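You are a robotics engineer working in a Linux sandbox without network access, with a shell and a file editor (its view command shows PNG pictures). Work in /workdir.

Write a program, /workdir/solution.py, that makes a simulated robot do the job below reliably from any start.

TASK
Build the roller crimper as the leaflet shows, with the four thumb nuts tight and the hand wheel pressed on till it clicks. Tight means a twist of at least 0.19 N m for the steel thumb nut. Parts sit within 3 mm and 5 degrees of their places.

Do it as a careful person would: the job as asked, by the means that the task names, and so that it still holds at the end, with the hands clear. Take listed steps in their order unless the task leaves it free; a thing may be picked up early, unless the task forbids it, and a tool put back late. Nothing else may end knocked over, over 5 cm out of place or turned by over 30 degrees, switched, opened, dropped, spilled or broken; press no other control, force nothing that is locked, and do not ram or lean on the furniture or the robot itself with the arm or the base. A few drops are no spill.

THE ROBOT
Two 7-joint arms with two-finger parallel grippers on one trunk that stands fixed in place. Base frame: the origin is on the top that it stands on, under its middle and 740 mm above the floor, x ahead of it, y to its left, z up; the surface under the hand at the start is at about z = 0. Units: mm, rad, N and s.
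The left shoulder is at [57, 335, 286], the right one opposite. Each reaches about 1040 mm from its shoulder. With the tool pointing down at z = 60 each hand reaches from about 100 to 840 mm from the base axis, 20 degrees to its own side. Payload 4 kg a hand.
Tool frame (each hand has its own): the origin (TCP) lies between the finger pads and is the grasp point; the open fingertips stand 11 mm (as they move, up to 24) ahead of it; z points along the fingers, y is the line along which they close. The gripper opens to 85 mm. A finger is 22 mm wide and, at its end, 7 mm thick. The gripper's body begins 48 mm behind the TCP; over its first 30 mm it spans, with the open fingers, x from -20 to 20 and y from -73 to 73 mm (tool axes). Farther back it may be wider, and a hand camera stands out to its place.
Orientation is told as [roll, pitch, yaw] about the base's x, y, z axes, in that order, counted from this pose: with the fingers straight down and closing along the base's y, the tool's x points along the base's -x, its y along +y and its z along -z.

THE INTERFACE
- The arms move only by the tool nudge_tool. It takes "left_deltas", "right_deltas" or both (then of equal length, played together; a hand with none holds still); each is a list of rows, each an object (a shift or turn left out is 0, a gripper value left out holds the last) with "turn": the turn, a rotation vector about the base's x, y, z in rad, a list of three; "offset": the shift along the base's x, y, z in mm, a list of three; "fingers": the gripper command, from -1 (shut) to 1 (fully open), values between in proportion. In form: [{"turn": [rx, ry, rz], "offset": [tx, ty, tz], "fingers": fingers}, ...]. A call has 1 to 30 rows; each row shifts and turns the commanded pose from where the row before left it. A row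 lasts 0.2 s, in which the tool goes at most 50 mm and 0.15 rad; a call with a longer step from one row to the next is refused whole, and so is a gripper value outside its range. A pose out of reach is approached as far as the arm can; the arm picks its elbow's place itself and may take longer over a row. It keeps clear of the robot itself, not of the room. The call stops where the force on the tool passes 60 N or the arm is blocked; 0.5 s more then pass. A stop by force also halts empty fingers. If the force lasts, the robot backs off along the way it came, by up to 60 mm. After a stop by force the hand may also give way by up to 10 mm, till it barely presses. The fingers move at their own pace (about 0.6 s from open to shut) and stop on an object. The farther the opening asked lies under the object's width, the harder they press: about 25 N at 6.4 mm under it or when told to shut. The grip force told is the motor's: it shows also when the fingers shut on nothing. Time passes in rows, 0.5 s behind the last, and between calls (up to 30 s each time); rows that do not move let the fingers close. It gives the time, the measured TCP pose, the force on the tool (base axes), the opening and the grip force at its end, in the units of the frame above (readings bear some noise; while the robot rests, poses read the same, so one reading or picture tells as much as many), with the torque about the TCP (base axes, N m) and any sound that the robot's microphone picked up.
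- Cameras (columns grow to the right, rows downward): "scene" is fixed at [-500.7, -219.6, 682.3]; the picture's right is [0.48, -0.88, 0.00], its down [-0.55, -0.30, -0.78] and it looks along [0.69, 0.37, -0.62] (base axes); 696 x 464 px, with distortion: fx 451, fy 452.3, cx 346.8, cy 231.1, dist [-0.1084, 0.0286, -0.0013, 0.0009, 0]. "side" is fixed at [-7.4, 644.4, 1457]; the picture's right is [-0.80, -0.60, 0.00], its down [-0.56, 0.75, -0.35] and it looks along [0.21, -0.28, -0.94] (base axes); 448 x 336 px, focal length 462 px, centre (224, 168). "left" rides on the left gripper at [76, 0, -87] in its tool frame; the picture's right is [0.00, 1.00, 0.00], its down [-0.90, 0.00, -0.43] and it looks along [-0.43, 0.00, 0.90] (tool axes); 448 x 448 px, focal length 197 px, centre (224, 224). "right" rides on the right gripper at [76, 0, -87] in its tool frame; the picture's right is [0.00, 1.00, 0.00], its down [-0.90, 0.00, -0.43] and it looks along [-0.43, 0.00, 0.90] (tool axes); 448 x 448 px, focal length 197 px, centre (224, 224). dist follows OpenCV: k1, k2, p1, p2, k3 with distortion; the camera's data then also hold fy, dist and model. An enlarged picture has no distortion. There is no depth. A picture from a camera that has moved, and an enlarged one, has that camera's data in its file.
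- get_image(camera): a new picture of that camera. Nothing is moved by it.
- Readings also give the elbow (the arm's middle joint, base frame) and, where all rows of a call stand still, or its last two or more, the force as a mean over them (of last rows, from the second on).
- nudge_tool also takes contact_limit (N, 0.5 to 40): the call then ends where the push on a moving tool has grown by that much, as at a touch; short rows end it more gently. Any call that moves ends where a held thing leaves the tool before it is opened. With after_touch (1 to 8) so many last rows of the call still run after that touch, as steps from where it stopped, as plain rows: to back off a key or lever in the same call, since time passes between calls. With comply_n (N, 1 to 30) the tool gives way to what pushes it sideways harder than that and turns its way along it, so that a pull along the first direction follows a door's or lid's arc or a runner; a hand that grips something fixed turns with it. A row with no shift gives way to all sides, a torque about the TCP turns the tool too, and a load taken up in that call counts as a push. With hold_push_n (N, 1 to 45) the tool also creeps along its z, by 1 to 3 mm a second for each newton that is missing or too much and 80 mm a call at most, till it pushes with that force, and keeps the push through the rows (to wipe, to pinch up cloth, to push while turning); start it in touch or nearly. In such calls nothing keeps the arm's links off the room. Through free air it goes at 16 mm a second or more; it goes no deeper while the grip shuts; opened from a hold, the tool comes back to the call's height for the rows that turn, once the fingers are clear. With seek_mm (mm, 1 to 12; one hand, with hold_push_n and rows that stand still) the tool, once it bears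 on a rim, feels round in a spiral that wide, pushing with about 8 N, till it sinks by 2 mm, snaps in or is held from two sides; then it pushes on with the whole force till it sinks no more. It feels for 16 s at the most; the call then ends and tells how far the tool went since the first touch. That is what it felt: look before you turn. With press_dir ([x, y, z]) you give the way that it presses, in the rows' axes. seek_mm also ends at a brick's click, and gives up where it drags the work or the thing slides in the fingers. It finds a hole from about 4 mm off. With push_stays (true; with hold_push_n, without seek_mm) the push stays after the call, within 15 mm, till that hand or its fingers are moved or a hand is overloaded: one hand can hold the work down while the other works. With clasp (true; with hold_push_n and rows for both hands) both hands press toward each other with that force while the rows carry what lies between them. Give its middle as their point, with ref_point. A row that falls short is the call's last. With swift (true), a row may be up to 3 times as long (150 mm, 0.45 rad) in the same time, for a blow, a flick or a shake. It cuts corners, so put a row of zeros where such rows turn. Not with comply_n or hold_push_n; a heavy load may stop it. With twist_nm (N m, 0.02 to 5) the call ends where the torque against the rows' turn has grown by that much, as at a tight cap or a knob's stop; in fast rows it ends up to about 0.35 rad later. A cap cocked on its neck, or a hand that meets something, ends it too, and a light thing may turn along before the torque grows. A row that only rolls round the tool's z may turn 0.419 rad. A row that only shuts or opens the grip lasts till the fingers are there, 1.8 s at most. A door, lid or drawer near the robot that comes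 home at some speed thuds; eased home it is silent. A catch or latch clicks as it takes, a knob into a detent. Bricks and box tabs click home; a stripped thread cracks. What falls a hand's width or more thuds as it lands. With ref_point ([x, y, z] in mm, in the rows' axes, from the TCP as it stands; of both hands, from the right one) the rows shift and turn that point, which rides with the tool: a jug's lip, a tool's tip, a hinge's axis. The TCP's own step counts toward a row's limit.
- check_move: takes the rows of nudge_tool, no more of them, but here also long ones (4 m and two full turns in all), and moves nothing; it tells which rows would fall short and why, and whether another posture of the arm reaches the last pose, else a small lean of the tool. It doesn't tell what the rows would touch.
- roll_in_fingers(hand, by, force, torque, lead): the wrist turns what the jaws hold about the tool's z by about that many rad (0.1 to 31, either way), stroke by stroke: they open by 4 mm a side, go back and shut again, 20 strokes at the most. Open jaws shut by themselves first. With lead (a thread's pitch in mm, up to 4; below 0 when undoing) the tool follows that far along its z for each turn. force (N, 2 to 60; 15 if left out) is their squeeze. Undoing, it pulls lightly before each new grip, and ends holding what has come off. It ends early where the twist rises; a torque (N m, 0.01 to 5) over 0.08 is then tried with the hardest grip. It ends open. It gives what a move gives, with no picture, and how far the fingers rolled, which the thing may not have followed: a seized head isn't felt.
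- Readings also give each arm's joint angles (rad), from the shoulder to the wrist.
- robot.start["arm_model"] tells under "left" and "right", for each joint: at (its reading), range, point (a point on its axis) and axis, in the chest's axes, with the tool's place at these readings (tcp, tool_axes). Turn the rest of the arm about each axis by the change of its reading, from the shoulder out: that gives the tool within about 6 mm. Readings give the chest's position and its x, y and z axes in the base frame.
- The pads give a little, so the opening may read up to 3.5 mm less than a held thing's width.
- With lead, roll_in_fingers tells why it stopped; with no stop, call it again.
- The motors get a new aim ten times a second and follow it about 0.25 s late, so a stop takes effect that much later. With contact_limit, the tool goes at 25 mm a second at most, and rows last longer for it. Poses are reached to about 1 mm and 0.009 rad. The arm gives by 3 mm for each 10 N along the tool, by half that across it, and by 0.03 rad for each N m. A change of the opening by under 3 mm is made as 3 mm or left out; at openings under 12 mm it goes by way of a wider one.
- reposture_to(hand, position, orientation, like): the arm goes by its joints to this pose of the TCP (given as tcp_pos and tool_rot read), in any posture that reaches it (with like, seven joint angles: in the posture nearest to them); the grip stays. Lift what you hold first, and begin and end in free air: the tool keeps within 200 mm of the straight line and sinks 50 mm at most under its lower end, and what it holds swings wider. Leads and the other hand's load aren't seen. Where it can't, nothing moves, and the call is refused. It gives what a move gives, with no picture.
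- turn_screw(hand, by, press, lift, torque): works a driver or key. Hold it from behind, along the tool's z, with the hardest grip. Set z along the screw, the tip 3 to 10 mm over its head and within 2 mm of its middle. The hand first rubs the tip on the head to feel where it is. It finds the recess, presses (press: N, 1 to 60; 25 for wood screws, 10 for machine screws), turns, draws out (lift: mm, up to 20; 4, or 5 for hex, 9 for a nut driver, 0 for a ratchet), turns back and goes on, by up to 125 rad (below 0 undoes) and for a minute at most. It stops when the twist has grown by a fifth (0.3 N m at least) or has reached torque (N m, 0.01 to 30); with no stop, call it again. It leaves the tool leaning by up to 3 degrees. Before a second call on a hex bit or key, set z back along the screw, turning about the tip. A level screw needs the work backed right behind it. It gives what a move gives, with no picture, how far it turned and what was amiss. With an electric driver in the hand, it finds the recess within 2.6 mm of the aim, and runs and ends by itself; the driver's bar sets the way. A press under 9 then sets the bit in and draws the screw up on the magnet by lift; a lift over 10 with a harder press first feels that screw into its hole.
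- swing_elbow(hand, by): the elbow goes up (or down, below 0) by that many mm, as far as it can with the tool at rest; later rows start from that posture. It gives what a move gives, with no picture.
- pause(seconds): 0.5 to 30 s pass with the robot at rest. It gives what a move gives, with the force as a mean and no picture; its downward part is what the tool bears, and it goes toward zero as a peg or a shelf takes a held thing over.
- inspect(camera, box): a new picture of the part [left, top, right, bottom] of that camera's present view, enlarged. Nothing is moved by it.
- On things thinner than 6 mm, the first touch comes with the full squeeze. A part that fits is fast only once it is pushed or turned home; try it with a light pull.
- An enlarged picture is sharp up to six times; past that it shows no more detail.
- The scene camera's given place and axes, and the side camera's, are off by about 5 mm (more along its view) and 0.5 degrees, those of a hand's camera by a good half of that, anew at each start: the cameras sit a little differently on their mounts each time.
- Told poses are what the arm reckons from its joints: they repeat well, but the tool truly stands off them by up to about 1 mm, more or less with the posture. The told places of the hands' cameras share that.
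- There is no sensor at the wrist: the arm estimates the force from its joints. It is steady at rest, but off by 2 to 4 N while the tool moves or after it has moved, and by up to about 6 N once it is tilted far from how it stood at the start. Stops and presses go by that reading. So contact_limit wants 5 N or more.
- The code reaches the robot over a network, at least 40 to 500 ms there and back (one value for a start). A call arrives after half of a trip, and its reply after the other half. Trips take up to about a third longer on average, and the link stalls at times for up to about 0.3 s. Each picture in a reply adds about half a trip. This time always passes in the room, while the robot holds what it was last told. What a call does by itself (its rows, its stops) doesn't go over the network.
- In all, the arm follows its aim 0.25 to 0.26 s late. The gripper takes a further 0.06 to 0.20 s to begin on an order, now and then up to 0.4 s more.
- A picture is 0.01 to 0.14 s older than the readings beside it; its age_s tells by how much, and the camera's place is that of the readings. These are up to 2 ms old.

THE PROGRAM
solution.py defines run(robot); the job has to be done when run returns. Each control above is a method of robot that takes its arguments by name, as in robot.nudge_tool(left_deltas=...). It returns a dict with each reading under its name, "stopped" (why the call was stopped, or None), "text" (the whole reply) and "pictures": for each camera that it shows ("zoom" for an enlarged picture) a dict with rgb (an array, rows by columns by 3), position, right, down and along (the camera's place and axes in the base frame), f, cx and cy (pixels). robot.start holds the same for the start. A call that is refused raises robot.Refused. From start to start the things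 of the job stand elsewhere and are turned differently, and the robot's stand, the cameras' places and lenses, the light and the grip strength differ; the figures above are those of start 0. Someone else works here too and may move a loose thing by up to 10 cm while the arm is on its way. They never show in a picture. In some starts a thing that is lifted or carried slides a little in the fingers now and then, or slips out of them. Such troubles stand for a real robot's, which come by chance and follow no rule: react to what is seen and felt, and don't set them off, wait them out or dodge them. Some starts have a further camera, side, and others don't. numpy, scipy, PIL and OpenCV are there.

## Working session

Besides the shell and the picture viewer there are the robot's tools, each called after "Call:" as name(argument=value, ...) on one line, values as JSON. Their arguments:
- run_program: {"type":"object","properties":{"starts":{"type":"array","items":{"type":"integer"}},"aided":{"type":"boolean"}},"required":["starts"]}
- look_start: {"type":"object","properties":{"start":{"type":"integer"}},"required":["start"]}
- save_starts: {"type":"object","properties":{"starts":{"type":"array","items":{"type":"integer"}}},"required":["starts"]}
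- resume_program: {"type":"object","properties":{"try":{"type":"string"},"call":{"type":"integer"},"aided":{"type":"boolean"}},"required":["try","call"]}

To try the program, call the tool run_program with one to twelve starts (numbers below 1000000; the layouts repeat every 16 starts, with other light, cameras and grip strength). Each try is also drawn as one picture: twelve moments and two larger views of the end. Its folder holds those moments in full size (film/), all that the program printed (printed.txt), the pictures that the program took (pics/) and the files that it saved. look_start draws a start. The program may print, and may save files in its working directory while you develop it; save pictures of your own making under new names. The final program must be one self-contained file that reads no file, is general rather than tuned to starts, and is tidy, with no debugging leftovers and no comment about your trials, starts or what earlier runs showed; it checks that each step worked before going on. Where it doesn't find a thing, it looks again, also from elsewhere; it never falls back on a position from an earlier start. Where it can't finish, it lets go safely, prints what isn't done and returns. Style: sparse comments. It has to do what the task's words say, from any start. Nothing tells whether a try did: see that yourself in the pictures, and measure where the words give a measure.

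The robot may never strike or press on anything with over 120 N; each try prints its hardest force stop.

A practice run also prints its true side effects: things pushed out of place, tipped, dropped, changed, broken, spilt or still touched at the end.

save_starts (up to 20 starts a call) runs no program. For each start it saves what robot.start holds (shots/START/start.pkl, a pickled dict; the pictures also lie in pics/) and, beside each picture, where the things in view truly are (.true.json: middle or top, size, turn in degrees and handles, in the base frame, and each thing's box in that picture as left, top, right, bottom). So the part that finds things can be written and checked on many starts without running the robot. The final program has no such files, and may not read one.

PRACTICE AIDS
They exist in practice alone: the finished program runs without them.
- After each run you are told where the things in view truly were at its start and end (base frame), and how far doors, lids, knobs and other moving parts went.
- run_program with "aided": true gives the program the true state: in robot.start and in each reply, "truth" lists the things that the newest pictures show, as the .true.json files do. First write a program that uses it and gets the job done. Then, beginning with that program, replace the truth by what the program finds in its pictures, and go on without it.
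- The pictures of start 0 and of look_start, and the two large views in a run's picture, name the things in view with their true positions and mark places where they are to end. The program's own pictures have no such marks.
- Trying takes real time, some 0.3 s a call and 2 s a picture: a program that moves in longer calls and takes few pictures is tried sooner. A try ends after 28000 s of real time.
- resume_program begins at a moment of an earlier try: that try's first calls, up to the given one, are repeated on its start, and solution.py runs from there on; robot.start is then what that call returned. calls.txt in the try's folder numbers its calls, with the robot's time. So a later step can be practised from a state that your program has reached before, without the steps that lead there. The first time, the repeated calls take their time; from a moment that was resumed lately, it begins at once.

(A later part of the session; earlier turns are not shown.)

```bash
cd /workdir && wc -l src/*.py solution.py && cat src/70_handle.py
```

```text
   263 src/10_base.py
   217 src/20_parts.py
   327 src/30_vision.py
   264 src/40_find.py
   184 src/50_arm.py
   202 src/60_bench.py
   250 src/65_survey.py
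   299 src/70_handle.py
   302 src/80_job.py
  2266 solution.py
  4574 total


# ---------------------------------------------------------------- taking and setting down

def lean(T):
    return np.arccos(np.clip(abs(T[2, 2]), 0, 1))


def over(T):
    return shift(z=20) @ T @ shift(z=-100)


def squared(grasp, ideal):
    """A part's pose in the tool's frame after the closing fingers have centred it and squared it to them."""
    return pose(grasp[:3, 3] * [1, 0, 1], (turn(rotvec(grasp @ inv(ideal)) * EY) @ ideal)[:3, :3])


@dataclass
class Plan:
    """A way to pick a part up; a useful one brings it to a seat or turns it toward upright."""
    cost: float
    arm: Arm
    part: Part
    grasp: np.ndarray
    span: float
    use: str
    useful: bool = False
    back: np.ndarray = None
    opening: float = 85

    @property
    def tool(self):
        return self.part.pose @ self.grasp

    @property
    def hover(self):
        return shift(*self.back) @ self.tool


class Handling(Survey):
    """Picks parts up and knows how they lie in the hand."""

    def __init__(self, robot):
        super().__init__(robot)
        self.tried = []

    def afloat(self, T, widths):
        """Whether the hand at this pose is clear of the table, the plate and the cradles."""
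        ground = [TABLETOP, *self.stands()]
        return min(spacing(ground, hand(round(width), corners=True), T) for width in widths) > .8

    def delivery(self, arm, kind, grasp, width, seats, least=.3):
        """The easiest way to bring a part, held so, to one of the seats: (cost, seat, spin) or None."""
        options, least, scenery = [], least + 4.5 * (kind is WHEEL), self.scenery()
        for seat, spin in itertools.product(seats, kind.symmetries()):
            T = self.plate @ seat @ spin @ grasp
            cost = strain(arm.side, T) + 3 * lean(T) if lean(T) < .65 and width < 60 else np.inf
            if cost < np.inf:
                cost += strain(arm.side, facing(arm.side, T[:3, 3])) if kind is NUT else 0
                options.append((cost, seat, spin, T))
        best = np.inf, None, None
        for cost, seat, spin, T in sorted(options, key=lambda option: option[0])[:12]:
            poses = [shift(z=rise) @ T for rise in (0, 20, 45, STUD_TOP + 45 - seat[2, 3])]
            if cost < best[0] and self.room(arm, poses, width + 6, scenery) > least:
                cost += .1 * max(55 - self.room_from_shoulder(arm, poses), 0)
                best = min(best, (cost, seat, spin), key=lambda option: option[0])
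        return best if best[0] < np.inf else None

    def approach(self, plan, others):
        """Settles how far back the hand starts and how wide it opens; gives what that adds to the cost."""
        arm, body, rigid = plan.arm, beads(plan.part.solids()), self.fixtures + self.built()
        if self.room(arm, [plan.tool], plan.span + 4, others) < 1 or not self.afloat(plan.tool, [plan.span]):
            return np.inf
        for _ in range(4):
            if self.room(arm, [plan.hover], plan.span + 14, rigid) > 14 and \
                    spacing(rigid, body, shift(*plan.back)) > 12:
                break
            plan.back = 1.25 * plan.back
        steps = np.linspace(0, 1, int(norm(plan.back) / 25) + 2) ** 1.5
        poses = [shift(*k * plan.back) @ plan.tool for k in steps]
        if min(spacing(rigid, body, shift(*k * plan.back)) for k in steps) < min(spacing(rigid, body), 0) - 1.5:
            return np.inf
        for spare in (22, 14, 8, 4):
            plan.opening = min(plan.span + spare, 85)
            room = self.room(arm, poses, plan.opening, others) if self.afloat(plan.tool, [plan.opening]) else 0
            if room > spare / 2:
                break
        if room < 1 or strain(arm.side, plan.hover) == np.inf:
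            return np.inf
        to_fixtures = self.room(arm, poses, plan.span, self.fixtures)
        to_other_arm = self.room_from_shoulder(arm, [plan.tool, plan.hover])
        return .3 * max(16 - room - spare / 2, 0) + .5 * max(14 - to_fixtures, 0) + .12 * max(70 - to_other_arm, 0)

    def plan(self, part):
        """The best way to pick a part up, or None."""
        kind, options, best = part.kind, [], None
        threaded = spacing(self.built(), beads(part.solids())) < -1.5
        for (grasp, width, cost, use), arm in itertools.product([*grasps(part), *rough_grasps(part)], self.arms):
            plan = Plan(cost + 6 * (not part.upright and use != 'turn'), arm, part, grasp, width, use, use == 'turn')
            T = plan.tool
            plan.back = (EZ if threaded else -T[:3, 2]) * (125 if kind.size[0] > 100 else 82) / max(-T[2, 2], .7)
            plan.cost += strain(arm.side, T)
            if plan.cost < np.inf:
                apart = [gap(other, T) for side, other, _ in self.tried if side == arm.side]
                plan.cost += 4 * sum(mm < 10 and angle < .3 for mm, angle in apart)
                plan.cost += use == 'turn' and sum(np.allclose(grasp, other, atol=.1) for _, _, other in self.tried)
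                options.append(plan)
        others, seats = self.scenery(but=part), self.vacant(kind)
        for plan in sorted(options, key=lambda plan: plan.cost):
            if best and plan.cost > best.cost - .3:
                break
            plan.cost += self.approach(plan, others)
            if plan.cost < (best.cost if best else np.inf) and part.upright and plan.use == 'lift':
                way = self.delivery(plan.arm, kind, plan.grasp, plan.span, seats)
                plan.cost, plan.useful = plan.cost + (way[0] if way else 6), bool(way)
            if plan.cost < (best.cost if best else np.inf):
                best = plan
        return best

    def measure(self, arm, part):
        """A close look at a loose part; False if it is not where it was."""
        kind, margin = part.kind, 14 + .1 * part.kind.size[0]
        view = self.look(arm, part.solids(), margin)
        found = matches(view, kind, part.pose[:3, 3], margin, .2)[:1] if part.upright else []
        view.hide(self.built())
        yaws = np.arange(-4, 5) * 2 / kind.size[0]
        if part.upright:
            special = {WHEEL: np.arange(0, 2 * np.pi, .07), DRIVE: np.r_[yaws, yaws + np.pi], NUT: [0], BUSH: [0]}
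            yaws = special.get(kind, yaws)
        poses = [about(T[:3, 3], turn(yaw * EZ)) @ T for T in [part.pose] + [T for _, T in found] for yaw in yaws]
        T = sweep([view], kind, poses, grid(np.arange(-7, 8), np.arange(-7, 8), [0]), 1)[0]
        spread = [3, 3, .5, .02, .02, .05] if part.askew else [5, 5, .01, 1e-4, 1e-4, .08 if len(yaws) > 1 else 1e-4]
        swept, kept = (fit([view], kind.outline, start, spread, 1.5) for start in (T, part.pose))
        vague = not part.upright or kind.form == 'roller'
        best = kept if part.score == 1 and vague and kept.share > swept.share - .15 else swept
        T, share, _ = either_way_up(view, best, spread) if kind is NUT else best
        if part.upright and (pointing(view, kind, T) if kind in (DRIVE, WHEEL) else T[:3, 0] @ part.pose[:3, 0]) < 0:
            T = T @ turn(np.pi * EZ)
        trace(self, 'fitted', view, kind, T, share, found and found[0][0], T[:3, 3] - part.pose[:3, 3])  #dbg
        coloured = found and found[0][0] > (.35 if kind is WHEEL else .5)
        if share < (.42 if part.score == 1 or coloured else .6):
            return False
        part.pose, part.score = T, 1.
        return True

    def take(self, plan):
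        """Picks a part up from just above it; False if that did not work."""
        arm, part = plan.arm, plan.part
        arm.line(blend(plan.tool, plan.hover, .55), width=plan.opening)
        arm.aim = arm.pose
        for limit in (7, 10):
            if gap(arm.pose, plan.tool)[0] > 3:
                arm.line(plan.tool, 4, contact_limit=limit)
        if gap(arm.pose, plan.tool)[0] > 3:
            return False
        arm.grip(0)
        tell(arm, 'shut')  #dbg
        low, high = (4 - plan.span, 7) if plan.use == 'drag' else (-4, 5 if part.askew else 2.5)
        if not low < arm.width - plan.span < high:
            arm.grip(plan.opening)
            return False
        if plan.use == 'drag':
            self.drag(plan)
            return False
        if part.kind.cradled:
            self.cradles.setdefault(part.kind, part.cradle())
        self.loose.remove(part)
        arm.part, arm.span, self.setbacks = part, plan.span, 0
        arm.grasp = squared(inv(arm.pose) @ part.pose, inv(plan.grasp))
        if part.kind is WHEEL and gap(part.pose, self.plate @ SEATS[WHEEL][0])[0] < 14:
            arm.line(shift(*25 * self.plate[:3, 0]) @ arm.aim, 4)
        arm.line(shift(z=12 if part.kind.cradled else 4) @ arm.aim, 6)
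        return True

    def drag(self, plan):
        """Pulls a hemmed-in part toward the open."""
        def gain(way):
            room = self.room(arm, [shift(*k * way) @ arm.aim for k in (.5, 1)], plan.opening, others)
            free = spacing(others + self.walls + self.stands()[1:], body, shift(*way))
            return free - 100 * (room < 0) - .1 * abs(way @ axis)

        arm, others, axis = plan.arm, self.scenery(but=plan.part), plan.part.pose[:3, 0]
        body = beads(plan.part.solids())
        way = max((carry(turn(a * EZ), (40, 0, 4)) for a in np.arange(16) * np.pi / 8), key=gain)
        arm.line(shift(*way) @ arm.aim, 4, contact_limit=20)
        tell(arm, f'dragged {way}')  #dbg
        arm.grip(plan.opening)
        plan.part.pose = shift(*way) @ plan.part.pose

    def in_hand(self, arm):
        """Measures how the part lies in the fingers, where it may have slid."""
        kind, T, axes = arm.part.kind, arm.held, arm.pose[:3, :3].T
        view = self.look(arm, moved(T, kind.solids()), 12, of_load=True)
        spin = 1e-4 if kind.form == 'ring' else .015
        near = sweep([view], kind, [T], grid(np.arange(-4, 4.1, .5), (-.7, 0, .7), [0]) @ axes, .7)[0]
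        near = fit([view], kind.outline, near, [2, 2, .6, .005, .01, spin], 1.5, T)
        tilted = [arm.pose @ turn(a * min(2 / kind.size[0], .05) * EY) @ arm.grasp for a in range(-8, 9)]
        slid = sweep([view], kind, tilted, grid(np.arange(-10, 11), [0], np.arange(-6, 11)) @ axes, 1)[0]
        slid = fit([view], kind.outline, slid, [2, 2, 2, .01, .03, spin], 1.5, T)
        for tag, f in (('in hand', near), ('slid', slid)):  #dbg
            trace(self, tag, view, kind, f.pose, f.share, (inv(T) @ f.pose)[:3, 3], 1000 * rotvec(inv(T) @ f.pose))  #dbg
        # One view tells little of how far off a small part is, or of where a roller ends.
        aside = norm(np.cross((slid.pose - near.pose)[:3, 3], unit(T[:3, 3] - view.eye)))
        telling = near.share < .4 or (aside > 1 if kind.form == 'ring' else kind.form != 'roller')
        best = slid if telling and slid.share > near.share + .1 else near
        if best.share > .4:
            arm.grasp = inv(arm.pose) @ best.pose

    def fetch(self, kind):
        """Returns an arm that holds a part of this kind; one that has fallen or lies on the plate goes first."""
        def urgency(part):
            return 20 * (not part.upright or part.pose[2, 3] > kind.rest + 4) + 5 * min(part.score, .8)

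        for _ in range(4):
            plans = list(filter(None, (self.plan(part) for part in self.loose if part.kind is kind)))
            if not plans:
                unsure = [part.pose[:3, 3] for part in self.loose if part.kind is kind and .5 < part.score < 1]
                self.loose = [part for part in self.loose if part.kind is not kind]
                raise Lost(f'the {kind.name} is out of reach', *unsure[:1])
            plan = min(plans, key=lambda plan: plan.cost - urgency(plan.part))
            arm, part, hover = plan.arm, plan.part, plan.hover
            print('plan', kind.name, arm.side, part.pose[:3, 3].round(), round(plan.cost, 2), round(lean(plan.tool), 2), plan.opening, plan.use, plan.useful, plan.grasp[:3, 3].round())  #dbg
            self.tried.append((arm.side, plan.tool, plan.grasp))
            with self.visit(arm, hover, plan.tool, plan.opening):
                if not self.measure(arm, part):
                    break
                apart, angle = gap(plan.hover, hover)
                if apart < 8 and angle < .15:
                    if self.take(plan):
                        return arm
                    break
            self.tried.pop()
        self.loose.remove(part)
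        raise Astray(f'the {kind.name} could not be picked up where it lay', part.pose[:3, 3])

    def free_places(self, arm):
        """Poses on the open table in which this arm can set its part down, the most helpful first."""
        def awkward(cell):
            reach = max(abs(norm((cell - shoulder)[:2]) - 430) for shoulder in SHOULDERS.values())
            return reach + .6 * norm(cell - self.plate[:3, 3]) + 2 * max(-cell[0], 0)

        kind, scenery, body = arm.part.kind, self.scenery(), beads(arm.part.kind.solids())
        room = distance(scenery + self.stands(), self.cells)
        cells = [(awkward(cell) - min(gap, 110), cell) for cell, gap in zip(self.cells, room)
                 if gap > 40 + kind.half[0] / 2 and distance(self.fixtures, cell[None] + 90 * EZ)[0] > 80]
        cells = np.roll([cell for _, cell in sorted(cells, key=lambda item: item[0])[:80:2]], -3 * self.setbacks, 0)
        ups = [kind.face(-(turn(tilt * EY) @ arm.grasp)[2, :3]) for tilt in (0, .6, -.6)]
        for up in sorted({tuple(up.round(3)): up for up in reversed(ups)}.values(),
                         key=lambda up: kind.turns(up) + (arm.grasp[2, :3] @ up) / 2):
            rest = kind.laid(np.eye(4), 0, up)
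            for i, cell in enumerate(cells):
                places = [shift(*cell[:2]) @ turn(yaw * EZ) @ rest for yaw in CLOCK]
                places = [T for T in places if spacing(scenery + self.stands(), body, T) > 25]
                places.sort(key=lambda T: strain(arm.side, T @ inv(arm.grasp)))
                for place in places[i % 3:6] + places[:i % 3]:
                    T = place @ inv(arm.grasp)
                    if strain(arm.side, T) < np.inf and self.afloat(shift(z=1.5) @ T, [arm.span]) and \
                            self.room(arm, [T, over(T)], arm.span + 10, scenery) > 12 and \
                            self.room_from_shoulder(arm, [T, over(T)]) > 65:
                        yield place
                        break

    def set_down(self, arm, place):
        goal = place @ inv(arm.grasp)
        with self.visit(arm, over(goal), goal):
            arm.line(shift(z=20) @ goal)
            for limit in (6, 9, 12):
                if arm.pose[2, 3] > goal[2, 3] + 2.5:
                    arm.line(shift(z=-12) @ goal, 3, contact_limit=limit)
            tell(arm, f'set down {arm.pose[2, 3] - goal[2, 3]:.1f}')  #dbg
            sure = not arm.part.askew and abs(arm.pose[2, 3] - goal[2, 3]) < 4
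            part = arm.let_go(12)
        if not sure:
            raise Astray(f'the {part.kind.name} needs a new look', place[:3, 3])
        self.loose.append(Part(part.kind, part.kind.tidy(place)))

    def pass_on(self, arm):
        """Sets the part down as near to upright as can be, if possible where a new grip helps it on."""
        kind, best, least = arm.part.kind, None, np.inf
        for place in itertools.islice(self.free_places(arm), 30):
            turns = kind.turns(place[2, :3])
            if turns < least and self.way(arm, over(place @ inv(arm.grasp)), alone=True):
                plan = self.plan(Part(kind, kind.tidy(place)))
                to_do = turns + (3 if not plan else 0 if plan.useful else .5)
                if to_do < least:
                    best, least = place, to_do
            if least <= turns:
                break
        if best is None:
            raise Trouble(f'there is no place to put the {kind.name} down')
        print('pass on', best[:3, 3], best[2, :3], least)  #dbg
        self.set_down(arm, best)

    def release_below(self, arm):
        """Lowers the part till it touches whatever is under it, and leaves it there."""
        above = arm.aim
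        arm.line(shift(z=-arm.held[2, 3]) @ above, 4, contact_limit=8)
        arm.let_go(12)
        arm.line(above)
```

```bash
cd /workdir && cat src/20_parts.py && cat tmp/t38.py
```

```text
# ---------------------------------------------------------------- the kit

PLATE_TOP, STUD_TOP, PIN_TOP, STUB_END = 10., 122., 24., 156.
STUDS = [(x, y) for x in (-122, 122) for y in (-25, 25)]
PINS = [(-70, -54), (70, -54), (-50, 45), (50, 45)]
TABLETOP = box((0, 0, -50), (2000, 2000, 50))
SLAB = box((0, 0, PLATE_TOP / 2), (145, 75, PLATE_TOP / 2))
PEGS = [rod((x, y, 0), (x, y, top), 3) for places, top in ((STUDS, STUD_TOP), (PINS, PIN_TOP)) for x, y in places]
MARKS = [rod((x, -62, 0), (x, -62, PLATE_TOP), 8) for x in (-30, 0, 30)]
LEAFLET_SIZE, LEAFLET_SLOPE, LEAFLET_DEPTH = (420, 297), np.radians(60), 240
TILTS = (0, .1, -.1, .2, -.2, .3, -.3, .4, -.4, .6, -.6, .8, -.8)


@dataclass(frozen=True)
class Kind:
    """A kind of part, about its middle: x is the length or the lying axis, z is up as it is fitted.

    rest is the height of its middle as it is laid out; bite is how far the fingertips go below its top.
    """
    name: str
    count: int
    form: str
    size: tuple
    colour: str
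    rest: float
    bite: float
    holes: tuple = ()
    bore: float = 3.6
    grooves: tuple = ()

    @property
    def half(self):
        return np.array(self.size) / 2

    @property
    def axis(self):
        return EZ if self.form == 'ring' else EX

    @property
    def cradled(self):
        return self.form in ('roller', 'wheel')

    def solids(self):
        if self.form == 'bar':
            return [box((0, 0, 0), self.half)]
        return [rod(a * self.axis, b * self.axis, r) for a, b, r in self.sections()]

    def symmetries(self):
        count = 18 if self.form == 'ring' else 1 if self is DRIVE or self is WHEEL else 2
        return [turn(2 * np.pi * i / count * EZ) for i in range(count)]

    def depth(self, direction, start=0.):
        """How far its surface is from its middle, or from start, in one of its own directions."""
        k = np.arange(0, 120, .1)
        return k[np.argmax(distance(self.solids(), start + k[:, None] * direction) > -.01)]

    def face(self, up):
        """Of its own directions that can point up while it rests, the nearest to this one."""
        if self.form == 'bar':
            return np.sign(up) * (np.arange(3) == np.abs(up).argmax())
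        along = up @ self.axis
        return np.sign(along) * self.axis if abs(along) > .7 else unit(up - along * self.axis)

    def turns(self, up):
        """How many quarter turns in the hand set it the right way up, when this direction points up."""
        x, y, z = self.face(up)
        if self.cradled:
            return int(abs(x) > .5)
        return 0 if z > .5 else 2 if z < -.5 or (abs(y) > .5 and self.size[0] > 70) else 1

    def laid(self, T, level=0., up=None):
        """The pose nearest to T in which it rests on a level."""
        up = self.face(T[2, :3] if up is None else up)
        now = T[:3, :3] @ up
        R = turn(np.arccos(np.clip(now[2], -1, 1)) * unit(np.cross(now, EZ))) @ pose(R=T[:3, :3])
        return shift(*T[:2, 3], level + self.depth(-up)) @ R

    def tidy(self, T):
        """The same pose, with a roller or wheel spun about its axis till its z points up."""
        return T @ turn(-np.arctan2(T[2, 1], T[2, 2]) * EX) if self.cradled and abs(T[2, 0]) < .9 else T

    def outline(self, eye):
        return part_outline(self, eye)

    def sections(self):
        """The cylinders of a round part as (from, to, radius), the main one first."""
        x, y, z = self.half
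        if self is NUT:
            return [(-3.4, z, y), (-z, 0, 7.8)]
        if self.form != 'roller':
            return [(-x, x, y)]
        shaft = [(x, 136, 5), (136, 145, 8), (145, STUB_END, 5)] if self.colour == 'gold' else [(x, 136, 5)]
        return [(-x, x, y), (-136, -x, 5)] + shaft


LOWER = Kind('lower bearing block', 2, 'bar', (70, 18, 26), 'black', 13, 12.5, (-25, 25), grooves=(1,))
DOUBLE = Kind('double bearing block', 2, 'bar', (70, 18, 30), 'white', 15, 11.5, (-25, 25), grooves=(1, -1))
CAP = Kind('bearing cap', 2, 'bar', (70, 18, 28), 'red', 14, 10.5, (-25, 25), grooves=(-1,))
TABLE = Kind('feed table', 1, 'bar', (200, 36, 40), 'wood', 20, 12, (-70, 70), 4.4)
STOP = Kind('depth stop', 1, 'bar', (160, 18, 52), 'blue', 26, 16, (-50, 50), 4.6)
BUSH = Kind('spring bush', 4, 'ring', (16, 16, 16), 'yellow', 8, 13, (0,))
NUT = Kind('thumb nut', 4, 'ring', (25, 25, 14), 'steel', 7, 11.5, (0,), 3.3)
PLAIN = Kind('plain roller', 1, 'roller', (220, 30.5, 30.5), 'steel', 23.3, 23)
DRIVE = Kind('drive roller', 1, 'roller', (220, 30.5, 30.5), 'gold', 23.3, 23)
WHEEL = Kind('hand wheel', 1, 'wheel', (23.6, 46.2, 46.2), 'black', 30.3, 33)
CRADLE = Kind('roller cradle', 2, 'bar', (158, 34, 14), 'wood', 7, 0)
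SADDLE = Kind('wheel cradle', 1, 'bar', (32, 42, 14), 'wood', 7, 0)


def block_seats(z):
    return [shift(x, 0, PLATE_TOP + z) @ turn(np.pi / 2 * EZ) for x in (-122, 122)]


def ring_seats(z):
    return [shift(x, y, PLATE_TOP + z) for x, y in STUDS]


# The leaflet's steps in their order, with the seats in the plate's frame.
SEATS = {LOWER: block_seats(13), PLAIN: [shift(z=PLATE_TOP + 26)], DOUBLE: block_seats(41),
         DRIVE: [shift(z=PLATE_TOP + 56)], CAP: block_seats(70), BUSH: ring_seats(92), NUT: ring_seats(107),
         WHEEL: [shift(156, 0, PLATE_TOP + 56)], TABLE: [shift(0, -54, PLATE_TOP + 20)],
         STOP: [shift(0, 45, PLATE_TOP + 26)]}


@dataclass(eq=False)
class Part:
    kind: Kind
    pose: np.ndarray
    score: float = 1.
    askew: bool = False

    @property
    def upright(self):
        return not self.askew and not self.kind.turns(self.pose[2, :3])

    def solids(self):
        return moved(self.pose, self.kind.solids())

    def cradle(self):
        kind = SADDLE if self.kind is WHEEL else CRADLE
        return Part(kind, kind.laid(self.pose, 0, EZ))

    def overlaps(self, other):
        if gap(self.pose, other.pose)[0] > self.kind.half[0] + other.kind.half[0] + 20:
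            return False
        return spacing(self.solids()[:1], beads(other.solids()[:1])) < -1


def closing_lines(kind, up):
    """Directions in the part's frame along which the fingers could close on it."""
    if kind.form == 'bar':
        lines = [*np.eye(3), *-np.eye(3)]
    else:
        along = abs(up @ kind.axis)
        side = unit(np.cross(up, kind.axis)) if along < .99 else EY
        count = 24 if along > .7 else 2
        lines = [carry(turn(2 * np.pi * i / count * kind.axis), side) for i in range(count)] + [kind.axis, -kind.axis]
    return [y for y in lines if kind.depth(y) < 36 and abs(y @ up) < .72]


PADS = grid((-10, -7, -3.5, 0, 3.5, 7, 10), (-.5, .5), np.arange(-33, -2, 3))


def pinches(kind, tip, width):
    """Whether both pads bear on the part, with the fingertips at this pose in its frame."""
    gaps = distance(kind.solids(), carry(tip, PADS * [1, width, 1])).reshape(7, 2, -1)
    return gaps.min() > -1 and (gaps[1:-1].min((0, 2)) < .5).all()


def grasps(part):
    """Ways to hold a part: (tool pose in its frame, width, cost, whether it serves to lift, turn or drag it)."""
    kind, up = part.kind, part.pose[2, :3]
    for y in closing_lines(kind, up):
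        z = unit(up - y * (y @ up))
        x = np.cross(y, z)
        frame, options = pose(R=np.column_stack([x, y, z])), []
        long = bool(kind.size[0] > 60 and abs(x[0]) > .5)
        end = kind.half[0] + (13 if kind.form == 'roller' else -12)
        for along in [0, 6, -6, 12, -12] + [24, -24] * long + [end, -end] * (long and kind.size[0] > 100):
            centre = along * (EX if long else x)
            width, top = 2 * kind.depth(y, centre * long), kind.depth(z, centre * long)
            low = -3 if part.askew else max(top - (kind.bite if part.upright else 22), 2.5 - top)
            for tilt, level in itertools.product(TILTS, {low, max(low, -3), max(low, top - 7)}):
                s, c = np.sin(tilt), np.cos(tilt)
                tip = pose(centre) @ frame @ shift(-16 * s * c, 0, level + 11 * abs(s))
                cost = 3 * abs(tilt) + .25 * (level - low) + min(abs(along) * (.2 if long else .4), 15)
                options.append((tip, tilt, width, cost, 'drag' if abs(along) > 40 else 'lift'))
        for tilt in (.82, .97, 1.12, -.6, -.75):
            side, s, c = np.sign(tilt), np.sin(abs(tilt)), np.cos(tilt)
            if not part.askew and kind.turns(side * x) < kind.turns(up):
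                tip = shift(side * (11 * c - min(kind.depth(x) - 2, 12)), 0, 11 * s - min(kind.depth(z) - 2, 12))
                options.append((frame @ tip, tilt, 2 * kind.depth(y), 3 * min(abs(tilt - .9), abs(tilt + .7)), 'turn'))
        for tip, tilt, width, cost, use in options:
            tip = tip @ DOWN @ turn(tilt * EY)
            if pinches(kind, tip, width):
                yield tip @ shift(z=-fingertip(width)), width, cost + 2 * (width > 60) + 4 * abs(y @ up), use


def rough_grasps(part):
    """Leaning grasps, good enough to drag a part that lies close against something."""
    kind, body = part.kind, np.vstack([hull_points(solid) for solid in part.solids()])
    if kind.form == 'ring' and not part.upright and part.pose[2, 3] < 15:
        for yaw, tilt, back in itertools.product(np.arange(24) * np.pi / 12, (.45, -.45), (0, 3)):
            tip = shift(*part.pose[:2, 3]) @ turn(yaw * EZ) @ shift(back * np.sign(tilt), 0, 6.5)
            width = np.ptp(body @ tip[:3, 1])
            yield inv(part.pose) @ tip @ DOWN @ turn(tilt * EY) @ shift(z=-fingertip(width)), width, 15 + back, 'drag'
    if kind.form == 'bar' and not part.askew and abs(part.pose[2, 0]) < .5:
        top, heading = body[:, 2].max(), np.arctan2(part.pose[1, 0], part.pose[0, 0])
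        for yaw, along, roll, tilt in itertools.product((0, np.pi), (-1, 0, 1), (.2, -.2, .35, -.35, .5, -.5),
                                                        (0, .3, -.3)):
            tip = shift(*part.pose[:2, 3], top - 8) @ turn((heading + yaw) * EZ) @ shift(along * (kind.half[0] - 12))
            across, extra = np.ptp(body @ tip[:3, 1]), 8 * np.sin(roll)
            width = across * np.cos(roll) + abs(extra)
            tip = tip @ turn(roll * EX) @ shift(y=extra / 2) @ DOWN @ turn(tilt * EY)
            yield inv(part.pose) @ tip @ shift(z=-fingertip(width)), width, 13 + 10 * abs(roll) + 3 * abs(tilt), 'drag'
import time; exec(open('tmp/dev.py').read())
class R:
    Refused=Exception
    start=pickle.load(open('shots/6/start.pkl','rb'))
S=pickle.load(open('runs/071_start278/states.pkl','rb'))
k=int([l for l in open('runs/071_start278/log.txt') if l.startswith('## thumb')][0].split()[4])
for tilt in (.25,.33,.4):
    b=Job(R); restore(b,S[k])
    for a in b.arms: a.pose=a.aim; a.elbow=chain(a.side,joints(a.side,a.aim))[0]
    c=inv(b.plate)@np.array([250,6,0,1]); 
    part=Part(NUT,b.plate@shift(moved(np.eye(4),[SLAB])[0][1][0]+SLAB[0][0,3]+2,c[1],12)@turn(tilt*EY)@turn(np.pi*EX)); part.askew=True
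    b.loose.append(part); b.tried=[]
    plan=b.plan(part); arm=plan.arm; print(arm.side,plan.use,plan.cost,part.pose[:3,3],plan.hover[:3,3],plan.tool[:3,2],plan.grasp[:3,3],plan.grasp[:3,2])
    b.loose.remove(part); arm.part,arm.span,arm.grasp=part,plan.span,inv(plan.grasp); arm.pose=arm.aim=plan.hover; arm.width=plan.span
    places=list(itertools.islice(b.free_places(arm),6)); print(len(places),[bool(b.way(arm,over(p@inv(arm.grasp)),alone=True)) for p in places[:3]])
    T=NUT.laid(np.eye(4),0,-EZ); print('afloat',[b.afloat(shift(0,300,z)@T@inv(arm.grasp),[arm.span]) for z in (0,1.5,3,5)])
```

```bash
cd /workdir && cat src/80_job.py && cat src/50_arm.py
```

```text
# ---------------------------------------------------------------- the job

def entry(kind, seat):
    """How far above its seat a part is when it meets the studs, pins or grooves."""
    if kind.form == 'roller':
        return kind.half[1]
    return (PIN_TOP if kind in (TABLE, STOP) else STUD_TOP) - seat[2, 3] + kind.half[2]


class Job(Handling):

    def __init__(self, robot):
        super().__init__(robot)
        self.lead = None

    def sight_plate(self, arm):
        """The plate's pose as this hand's camera sees it from where it is; a plate that has slid is followed."""
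        view = self.look(arm, moved(self.plate, [SLAB]), 5)
        view.hide([solid for part in self.fitted + self.loose for solid in part.solids()])
        near, far = (fit([view], plate_outline, self.plate, [mm, mm, .01, 1e-5, 1e-5, mm / 250], mm) for mm in (2.5, 8))
        T, share, _ = far if far.share > max(near.share + .2, .7) else near
        d = inv(self.plate) @ T  #dbg
        trace(self, 'plate', view, None, T, share, d[:2, 3], 1000 * rotvec(d)[2:])  #dbg
        if share > .7 and gap(T, self.plate)[0] > 2.5:
            print('plate slid')  #dbg
            for part in self.fitted:
                part.pose = T @ inv(self.plate) @ part.pose
            self.plate = T
        return T if share > .5 else self.plate

    def insert(self, arm, target, height):
        """Lowers the held part onto its target; height is where it must find its way in."""
        def left():
            return (inv(target) @ arm.held)[2, 3]

        def lower(limit):
            arm.line(shift(z=depth - 3 - left()) @ arm.aim, 3, contact_limit=limit)
            tell(arm, f'  on {(inv(target) @ arm.held)[:3, 3]}')  #dbg

        def caught():
            off = (arm.held - target)[:3, 3] * [1, 1, 0]
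            if norm(off) < 2.5:
                return True
            play = arm.nudge(7 * unit(off))
            tell(arm, f'  wiggle {off} {play}')  #dbg
            arm.nudge(-7 * unit(off))
            return play < 3

        kind = arm.part.kind
        depth = height - 3.5 if kind is NUT else 2
        for x, y in (0, 0), (2, 0), (0, 2), (-2, 0), (0, -2):
            goal = target @ shift(x, y) @ inv(arm.held) @ arm.aim
            arm.line(shift(z=height + 4) @ goal, 10)
            arm.line(shift(z=height - 8 if kind is NUT else -1.5) @ goal, 2 if kind is NUT else 4, contact_limit=8)
            tell(arm, f'insert {x:.1f} {y:.1f} left {(inv(target) @ arm.held)[:3, 3]}')  #dbg
            for _ in range(3):
                if left() > depth:
                    lower(12)
                before = left()
                if depth < before < height + 3.5:
                    arm.push(8, -EZ, seek_mm=2)
                    tell(arm, f'  seek {(inv(target) @ arm.held)[:3, 3]}')  #dbg
                if left() < depth + .5 and caught():
                    return
                if not depth + .5 < left() < before - 1.5:
                    break
            arm.line(shift(z=height + 4 - left()) @ arm.aim, 10)
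        raise Trouble(f'the {kind.name} does not go on')

    def lay_in(self, arm, target, height):
        """Lowers a roller into its grooves, trying along its axis till it goes down between the blocks."""
        def left():
            return (inv(target) @ arm.held)[2, 3]

        for x in 0, 4, -4, 8, -8, 12, -12:
            goal = target @ shift(x) @ inv(arm.held) @ arm.aim
            arm.line(shift(z=height + 4) @ goal, 10)
            for limit in (8, 11):
                if left() > 2:
                    arm.line(shift(z=-1.5) @ goal, 4, contact_limit=limit)
                    tell(arm, f'insert {x:.1f} left {(inv(target) @ arm.held)[:3, 3]}')  #dbg
            if left() < 6 and self.centre(arm, target[:3, 0]):
                arm.line(shift(z=-1 - max(left(), 3)) @ arm.aim, 1, contact_limit=8)
                tell(arm, f'  seated {(inv(target) @ arm.held)[:3, 3]}')  #dbg
                return
            arm.line(shift(z=height + 4 - left()) @ arm.aim, 10)
        raise Trouble(f'the {arm.part.kind.name} does not go in')

    def centre(self, arm, axis):
        """Feels for both ends of a roller's end play and goes to the middle; False if it is not between blocks."""
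        raised, ends = shift(z=3) @ arm.pose, []
        for side in (1, -1):
            arm.line(raised, 2, rest=2)
            arm.line(shift(*7 * side * axis) @ raised, .7, contact_limit=5)
            ends.append((arm.pose - raised)[:3, 3] @ axis)
            tell(arm, f'  end {ends[-1]:.1f}')  #dbg
        arm.line(shift(*np.mean(ends) * axis) @ raised, 2, rest=3)
        return ends[0] - ends[1] < 8

    def stances(self, arm, point):
        """Upright tool poses over a nut, first those whose camera stays well clear of the other arm."""
        poses = [facing(arm.side, point, roll) for roll in (-.7, 0, .6, -1.3, 1.3)]
        return sorted(poses, key=lambda T: -min(self.room_from_shoulder(arm, [T]), 60))

    def poise(self, arm, point):
        """Sets the open fingers upright round a nut."""
        for T in self.stances(arm, point):
            arm.relax()
            arm.line(T)
            apart, angle = gap(arm.pose, T)
            if apart < 4.5 and angle < .05:
                return
            print('poise', apart, angle)  #dbg
        raise Astray('the hand does not get onto a thumb nut', point)

    def tighten(self, arm, target, rise):
        """Runs down a nut that sits so far above its target, turns it as hard as the fingers can and tests it."""
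        def roll(by, torque):
            nonlocal rolled
            top = max(rise - rolled / (2 * np.pi), 0) + NUT.half[2]
            self.poise(arm, carry(target, (0, 0, top - NUT.bite + fingertip(NUT.size[0]))))
            arm.use('roll_in_fingers', by=by, force=20, torque=torque, lead=1)
            rolled += arm.reply['fingers rolled']
            if arm.reply['stopped'] or by < 7: print(f'   rolled {rolled:.1f} of {rise:.1f} q {arm.q}', torque, arm.reply['stopped'])  #dbg
            if arm.width < NUT.size[0] - 5:
                arm.grip(35)
                raise Astray('the fingers find no thumb nut to turn', target[:3, 3])
            return 'torque' in (arm.reply['stopped'] or '')

        rolled = 0
        for _ in range(4):
            for _ in range(6 if rolled < 30 else 2):
                if roll(7.5, .3):
                    break
            roll(1.5, .45)
            if roll(1, .25) and rolled > 2 * np.pi * (rise - 3):
                return
        raise Astray('a thumb nut does not come tight', target[:3, 3])

    def press_on(self, arm, target):
        """Slides the wheel over the drive roller's stub and presses until it clicks."""
        def left():
            return (inv(target) @ arm.held)[0, 3]

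        out = target[:3, 0]
        goal = target @ inv(arm.held) @ arm.aim
        arm.line(shift(*17 * out) @ goal, 10)
        arm.line(shift(*-3 * out) @ goal, 2, contact_limit=7)
        tell(arm, f'wheel {(inv(target) @ arm.held)[:3, 3]}')  #dbg
        if left() > 6:
            arm.push(10, -out, seek_mm=5)
            tell(arm, f'seek {(inv(target) @ arm.held)[:3, 3]}')  #dbg
        for force in (15, 19, 22, 26, 31, 38):
            if 'heard' in arm.reply['text'] or not -12 < left() < 8:
                break
            arm.push(force, -out, 8)
            tell(arm, f'press {force} {(inv(target) @ arm.held)[:3, 3]}')  #dbg
        if 'heard' not in arm.reply['text'] or left() > 8:
            arm.line(shift(*(20 - left()) * out) @ arm.aim, 4)
            raise Trouble('the hand wheel does not click on')
        # The press has bent the arm and taken up the roller's end play; both are undone.
        back = arm.nudge(max(arm.force @ out / 2.5, 1.5) * out)
        for _ in range(16):
            if back < 1.5:
                back += arm.nudge(out)
        tell(arm, f'settled {(inv(target) @ arm.held)[:3, 3]}')  #dbg

    def seen_seated(self, arm, part):
        kind = part.kind
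        view = self.look(arm, part.solids(), 12)
        view.hide(self.built())
        T = sweep([view], kind, [part.pose], grid(*[np.arange(-4, 5)] * 2, [0]), 1)[0]
        T, share, _ = fit([view], kind.outline, T, [2, 2, 1, .01, .01, 1e-4 if kind.form == 'ring' else .02], 1.5)
        d = inv(part.pose) @ T  #dbg
        trace(self, 'confirm', view, kind, T, share, d[:3, 3], 1000 * rotvec(d))  #dbg
        return share > .45 and gap(T, part.pose)[0] < 6

    def claim(self, kind):
        """Takes care of a part that is found lying in a vacant seat; False if there is none."""
        for part, seat in itertools.product(self.loose, self.vacant(kind)):
            target = self.plate @ seat
            off = inv(target) @ part.pose
            rise = np.clip(off[2, 3], 0, entry(kind, seat)) if kind is NUT else 0
            if part.kind is kind and kind is not WHEEL and norm(off[:3, 3] - rise * EZ) < 3.5 and off[2, 2] > .98 and \
                    (kind.form == 'ring' or abs(off[0, 0]) > .99):
                print('claim', off[:3, 3])  #dbg
                self.loose.remove(part)
                if kind is NUT:
                    top = target[:3, 3] + 70 * EZ
                    arm = min(self.arms, key=lambda arm: strain(arm.side, facing(arm.side, top)))
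                    with self.visit(arm, self.stances(arm, top)[0], facing(arm.side, target[:3, 3]), 35):
                        self.tighten(arm, self.sight_plate(arm) @ seat, rise)
                self.fitted.append(Part(kind, target))
                return True
        return False

    def deliver(self, arm, seat, spin):
        """Brings the held part to a seat and fits it there."""
        kind = arm.part.kind
        goal = self.plate @ seat @ spin @ inv(arm.grasp)
        height, top = entry(kind, seat), STUD_TOP + 28 - seat[2, 3] + kind.half[2]
        if kind is WHEEL:
            height, goal = -4, shift(*24 * self.plate[:3, 0]) @ goal
        with self.visit(arm, shift(z=top) @ goal, goal):
            arm.line(shift(z=height + 12) @ goal, 20, rest=1)
            self.in_hand(arm)
            if not self.delivery(arm, kind, inv(arm.grasp), arm.span, [seat], -2):
                return
            target = self.sight_plate(arm) @ seat @ spin
            if kind is WHEEL:
                self.press_on(arm, target)
            elif kind.form == 'roller':
                self.lay_in(arm, target, height)
            else:
                self.insert(arm, target, height)
            rise = (inv(target) @ arm.held)[2, 3]
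            arm.let_go(10 if kind is NUT else 8)
            if kind is NUT:
                self.tighten(arm, target, rise)
        part = Part(kind, self.plate @ seat)
        if kind not in (NUT, WHEEL) and not self.seen_seated(arm, part):
            raise Astray(f'the {kind.name} is not seen in its seat', part.pose[:3, 3])
        self.fitted.append(part)

    def advance(self, kind):
        """Fits one part, or at least brings it a step nearer to that."""
        arm = next((arm for arm in self.arms if arm.part), None)
        if not arm:
            if self.lead is not None or not any(part.kind is kind for part in self.loose):
                self.hunt(kind, self.plate[:3, 3] if self.lead is None else self.lead)
                self.lead = None
            if self.claim(kind):
                return
            arm = self.fetch(kind)
        promising = arm.part.upright and self.setbacks < 2
        way = promising and self.delivery(arm, kind, inv(arm.grasp), arm.span, self.vacant(kind))
        if way:
            self.deliver(arm, *way[1:])
        else:
            self.pass_on(arm)

    def step(self, kind):
        """Fills the seats of one kind of part."""
        losses = 0
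        for _ in range(24 + 3 * kind.count):
            if not self.vacant(kind):
                return
            self.rim = 0 if losses % 2 else RIM
            try:
                mark(self, kind.name)  #dbg
                self.advance(kind)
            except (Trouble, self.robot.Refused) as trouble:
                print(f'Trying again: {trouble}.')
                self.lead = getattr(trouble, 'place', self.lead)
                self.setbacks += 1
                losses += isinstance(trouble, Lost)
                if losses > 3:
                    break
        if self.vacant(kind):
            raise Trouble(f'the {kind.name} could not be fitted')

    def prepare(self):
        for view in self.get_bearings():
            self.note(view)
        for arm in self.arms:
            self.calibrate(arm)
        self.take_stock()

    def finish(self):
        """Sets down what is still held, and takes the hands well away from the work."""
        for arm in self.arms:
            if arm.part:
                with self.despite_trouble():
                    self.pass_on(arm)
            if arm.part:
                with self.despite_trouble():
                    self.release_below(arm)
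            if self.plate is not None:
                with self.despite_trouble():
                    self.park(arm, self.built())

    @contextmanager
    def despite_trouble(self):
        try:
            yield
        except (Trouble, self.robot.Refused) as trouble:
            print(f'While finishing: {trouble}.')


def run(robot):
    job = Job(robot)
    try:
        job.prepare()
        for kind in SEATS:
            job.step(kind)
        print('The roller crimper is built.')
    except (Trouble, robot.Refused) as trouble:
        undone = [kind.name for kind in SEATS if job.plate is None or job.vacant(kind)]
        print(f'Stopped: {trouble}. Not fitted: {", ".join(undone)}.')
    job.finish()


# ---------------------------------------------------------------- one arm

class Arm:
    """pose is where the tool is, aim is where it was last told to be."""

    def __init__(self, robot, side):
        self.robot, self.side = robot, side
        self.mount = np.eye(4)
        self.part, self.grasp, self.span = None, None, 0
        self.read(robot.start)
        self.aim = self.pose

    def read(self, reply):
        def value(name):
            return np.array(reply[f'{self.side}_{name}'], float)
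        self.pose = pose(value('tcp_pos'), Rotation.from_euler('xyz', value('tool_rot')).as_matrix()) @ DOWN
        self.q, self.elbow = value('joint angles') * JOINT_SIGNS[self.side], value('elbow')
        self.width, self.force = float(value('grip_width')), value('wrist_force')
        self.reply = reply

    @property
    def held(self):
        """The pose of the held part."""
        return self.pose @ self.grasp

    def use(self, control, **arguments):
        self.read(getattr(self.robot, control)(hand=self.side, **arguments))
        self.aim = self.pose

    def reposture(self, T):
        """Goes to a pose in the plain elbow-up posture that the planning assumes."""
        self.use('reposture_to', position=T[:3, 3].tolist(),
                 orientation=Rotation.from_matrix((T @ DOWN)[:3, :3]).as_euler('xyz').tolist(),
                 like=(joints(self.side, T) * JOINT_SIGNS[self.side]).tolist())

    def relax(self):
        """Turns back a wrist that has wound past the half turn, and raises an elbow that has sunk."""
        for _ in range(7):
            q, before = joints(self.side, self.pose), self.elbow[2]
            if q is not None and abs(q[6] - self.q[6]) > np.pi:
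                self.line(self.aim @ turn(-np.sign(self.q[6]) * EZ))
                print('unroll', self.q)  #dbg
                continue
            if q is not None and norm(self.elbow - chain(self.side, q)[0]) > 80:
                self.use('swing_elbow', by=150)
                print('elbow', before, self.elbow, self.q, self.reply['stopped'])  #dbg
            if self.elbow[2] < before + 20:
                break

    def rows(self, poses):
        return [{'offset': (B[:3, 3] - A[:3, 3]).tolist(), 'turn': rotvec(B @ inv(A)).tolist()}
                for A, B in zip([self.aim, *poses], poses)]

    def play(self, poses, width=None, **options):
        """Runs through these poses; False if the arm was stopped or fell short."""
        for i in range(0, len(poses), 30):
            rows = self.rows(poses[i:i + 30])
            if width is not None:
                rows[0]['fingers'] = float(np.clip(width / 42.5 - 1, -1, 1))
            self.read(self.robot.nudge_tool(**{f'{self.side}_deltas': rows}, **options))
            self.aim = poses[i + len(rows) - 1]
            if self.reply['stopped']:
                self.aim = self.pose
                tell(self, 'STOP')  #dbg
            if self.part and (self.width < self.span - 5 or 'left the tool' in (self.reply['stopped'] or '')):
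                part, self.part = self.part, None
                raise Astray(f'the {part.kind.name} slipped out of the fingers', self.held[:3, 3])
            apart, angle = gap(self.aim, self.pose)
            if apart > 3 or angle > .03 or 'hold_push_n' in options:
                self.aim = self.pose
            if self.reply['stopped'] or apart > 8:
                return False
        return True

    def line(self, goal, step=30., rest=0, **options):
        apart, angle = gap(self.aim, goal)
        n = int(max(apart / step, angle / min(.12, step / 100))) + 1
        return self.play([blend(self.aim, goal, (i + 1) / n) for i in range(n)] + [goal] * rest, **options)

    def nudge(self, offset):
        """Shifts the aim; gives how far the tool itself went that way."""
        start = self.pose
        self.line(shift(*offset) @ self.aim, 2)
        return (self.pose - start)[:3, 3] @ unit(offset)

    def push(self, force, direction, rows=6, **options):
        self.play([self.aim] * rows, hold_push_n=force, press_dir=list(map(float, direction)), **options)

    def grip(self, width):
        self.play([self.aim], width)

    def let_go(self, spare):
        part, self.part = self.part, None
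        self.grip(self.span + spare)
        return part

    def load(self):
        return moved(self.grasp, self.part.kind.solids()) if self.part else []

    def solids(self):
        return moved(self.pose, gripper(self.width) + self.load()) + links(self.side, self.elbow, self.pose)

    def picture(self, points=None):
        """A picture of the hand's camera, enlarged to just hold these points."""
        if points is None:
            return self.robot.get_image(camera=self.side)['pictures'][self.side]
        local = carry(inv(self.pose @ LENS @ self.mount), points)
        uv = np.clip(PIXELS / 2 + FOCAL * local[:, :2] / np.maximum(local[:, 2:], 1), 0, PIXELS)
        half = np.clip(np.ptp(uv, axis=0).max() / 2, 38, PIXELS / 2)
        middle = np.clip((uv.min(0) + uv.max(0)) / 2, half, PIXELS - half)
        frame = [int(round(c)) for c in np.r_[middle - half, middle + half]]
        return self.robot.inspect(camera=self.side, box=frame)['pictures']['zoom']


def perch(side, azimuth, radius=310, height=340, roll=0.):
    out = turn(azimuth * EZ) @ shift(radius, 0, height)
    return shift(*SHOULDERS[side][:2]) @ out @ turn((np.pi + roll) * EZ) @ DOWN


def facing(side, point, roll=0.):
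    """The tool upright at a point, its camera turned by roll from the side away from the arm's base."""
    x, y = (point - SHOULDERS[side])[:2]
    return perch(side, np.arctan2(y, x), np.hypot(x, y), point[2], roll)


def clearance(side, postures, shape, obstacles):
    """The least gap between the obstacles and the arm in these postures; shape holds the hand's beads."""
    spheres, k = [], np.linspace(0, 1, 8)[:, None]
    for q in postures:
        elbow, T = chain(side, q)
        wrist = T[:3, 3] - WRIST * T[:3, 2]
        arm = np.r_[elbow + .6 * k * (SHOULDERS[side] - elbow), elbow + k * (wrist - elbow)]
        spheres += [np.c_[carry(T, shape[:, :3]), shape[:, 3]], np.c_[arm, np.r_[75 - 20 * k, 75 - 27 * k]]]
    return spacing(obstacles, np.vstack(spheres))


def route(side, start, goal, shape, obstacles, seed, toll, margin=22):
    """Tool poses, a row apart, of a free way between two poses, or None; toll tells which places to shun."""
    ends = [joints(side, start), joints(side, goal)]
    if ends[0] is None or not in_reach(ends[1]):
        return None
    room = [min(clearance(side, [q], shape, obstacles) - 3, margin) for q in ends]
    poses = [shift(z=rise) @ T @ shift(z=-back) for T in (start, goal)
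             for rise, back in ((50, 0), (110, 0), (190, 0), (280, 0), (0, 80), (60, 80), (0, 160))]
    dice, low, high = np.random.default_rng(seed), np.minimum(*ends), np.maximum(*ends)
    for radius in np.r_[dice.uniform(150, 600, 80), dice.uniform(130, 230, 35)]:
        q = dice.uniform(low, high)
        poses.append(perch(side, q[0] + dice.normal(0, .3), radius, dice.uniform(130, 450), dice.normal(0, .3) - q[6]))
    vias = [q for q in (joints(side, T) for T in poses) if in_reach(q)]
    nodes = np.array(ends + [q for q in vias if clearance(side, [q], shape, obstacles) >= margin])
    lengths = norm((nodes[:, None] - nodes) * [450, 450, 0, 350, 300, 300, 150], axis=2) + 40
    tolls, free = np.array([toll(chain(side, q)[1][:3, 3]) for q in nodes]), set()

    def between(i, j, step):
        return np.linspace(nodes[i], nodes[j], int(lengths[i, j] / step) + 2)[1:]

    for heed in [1] * 400 + [0] * 1500:
        before = dijkstra(lengths * (1 + heed * (tolls[:, None] + tolls)), indices=0, return_predecessors=True)[1]
        if before[1] < 0:
            break
        path = [1]
        while path[0]:
            path.insert(0, before[path[0]])
        for i, j in zip(path, path[1:]):
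            need, postures = min([margin] + [room[k] for k in (i, j) if k < 2]), between(i, j, 25)
            middle_first = sorted(range(len(postures)), key=lambda k: (k + 1) % 6 * 99 + abs(k - len(postures) / 2))
            if (i, j) in free or all(clearance(side, [postures[k]], shape, obstacles) >= need for k in middle_first):
                free.add((i, j))
            else:
                lengths[i, j] = lengths[j, i] = 0
                break
        else:
            rows = [start]
            for i, j in zip(path, path[1:]):
                fine = [chain(side, q)[1] for q in between(i, j, 6)]
                for T, after in zip(fine, fine[1:]):
                    apart, angle = gap(rows[-1], after)
                    if apart > 42 or angle > .135:
                        rows.append(T)
                rows += [fine[-1]] * 2
            return rows[1:]
    return None
```

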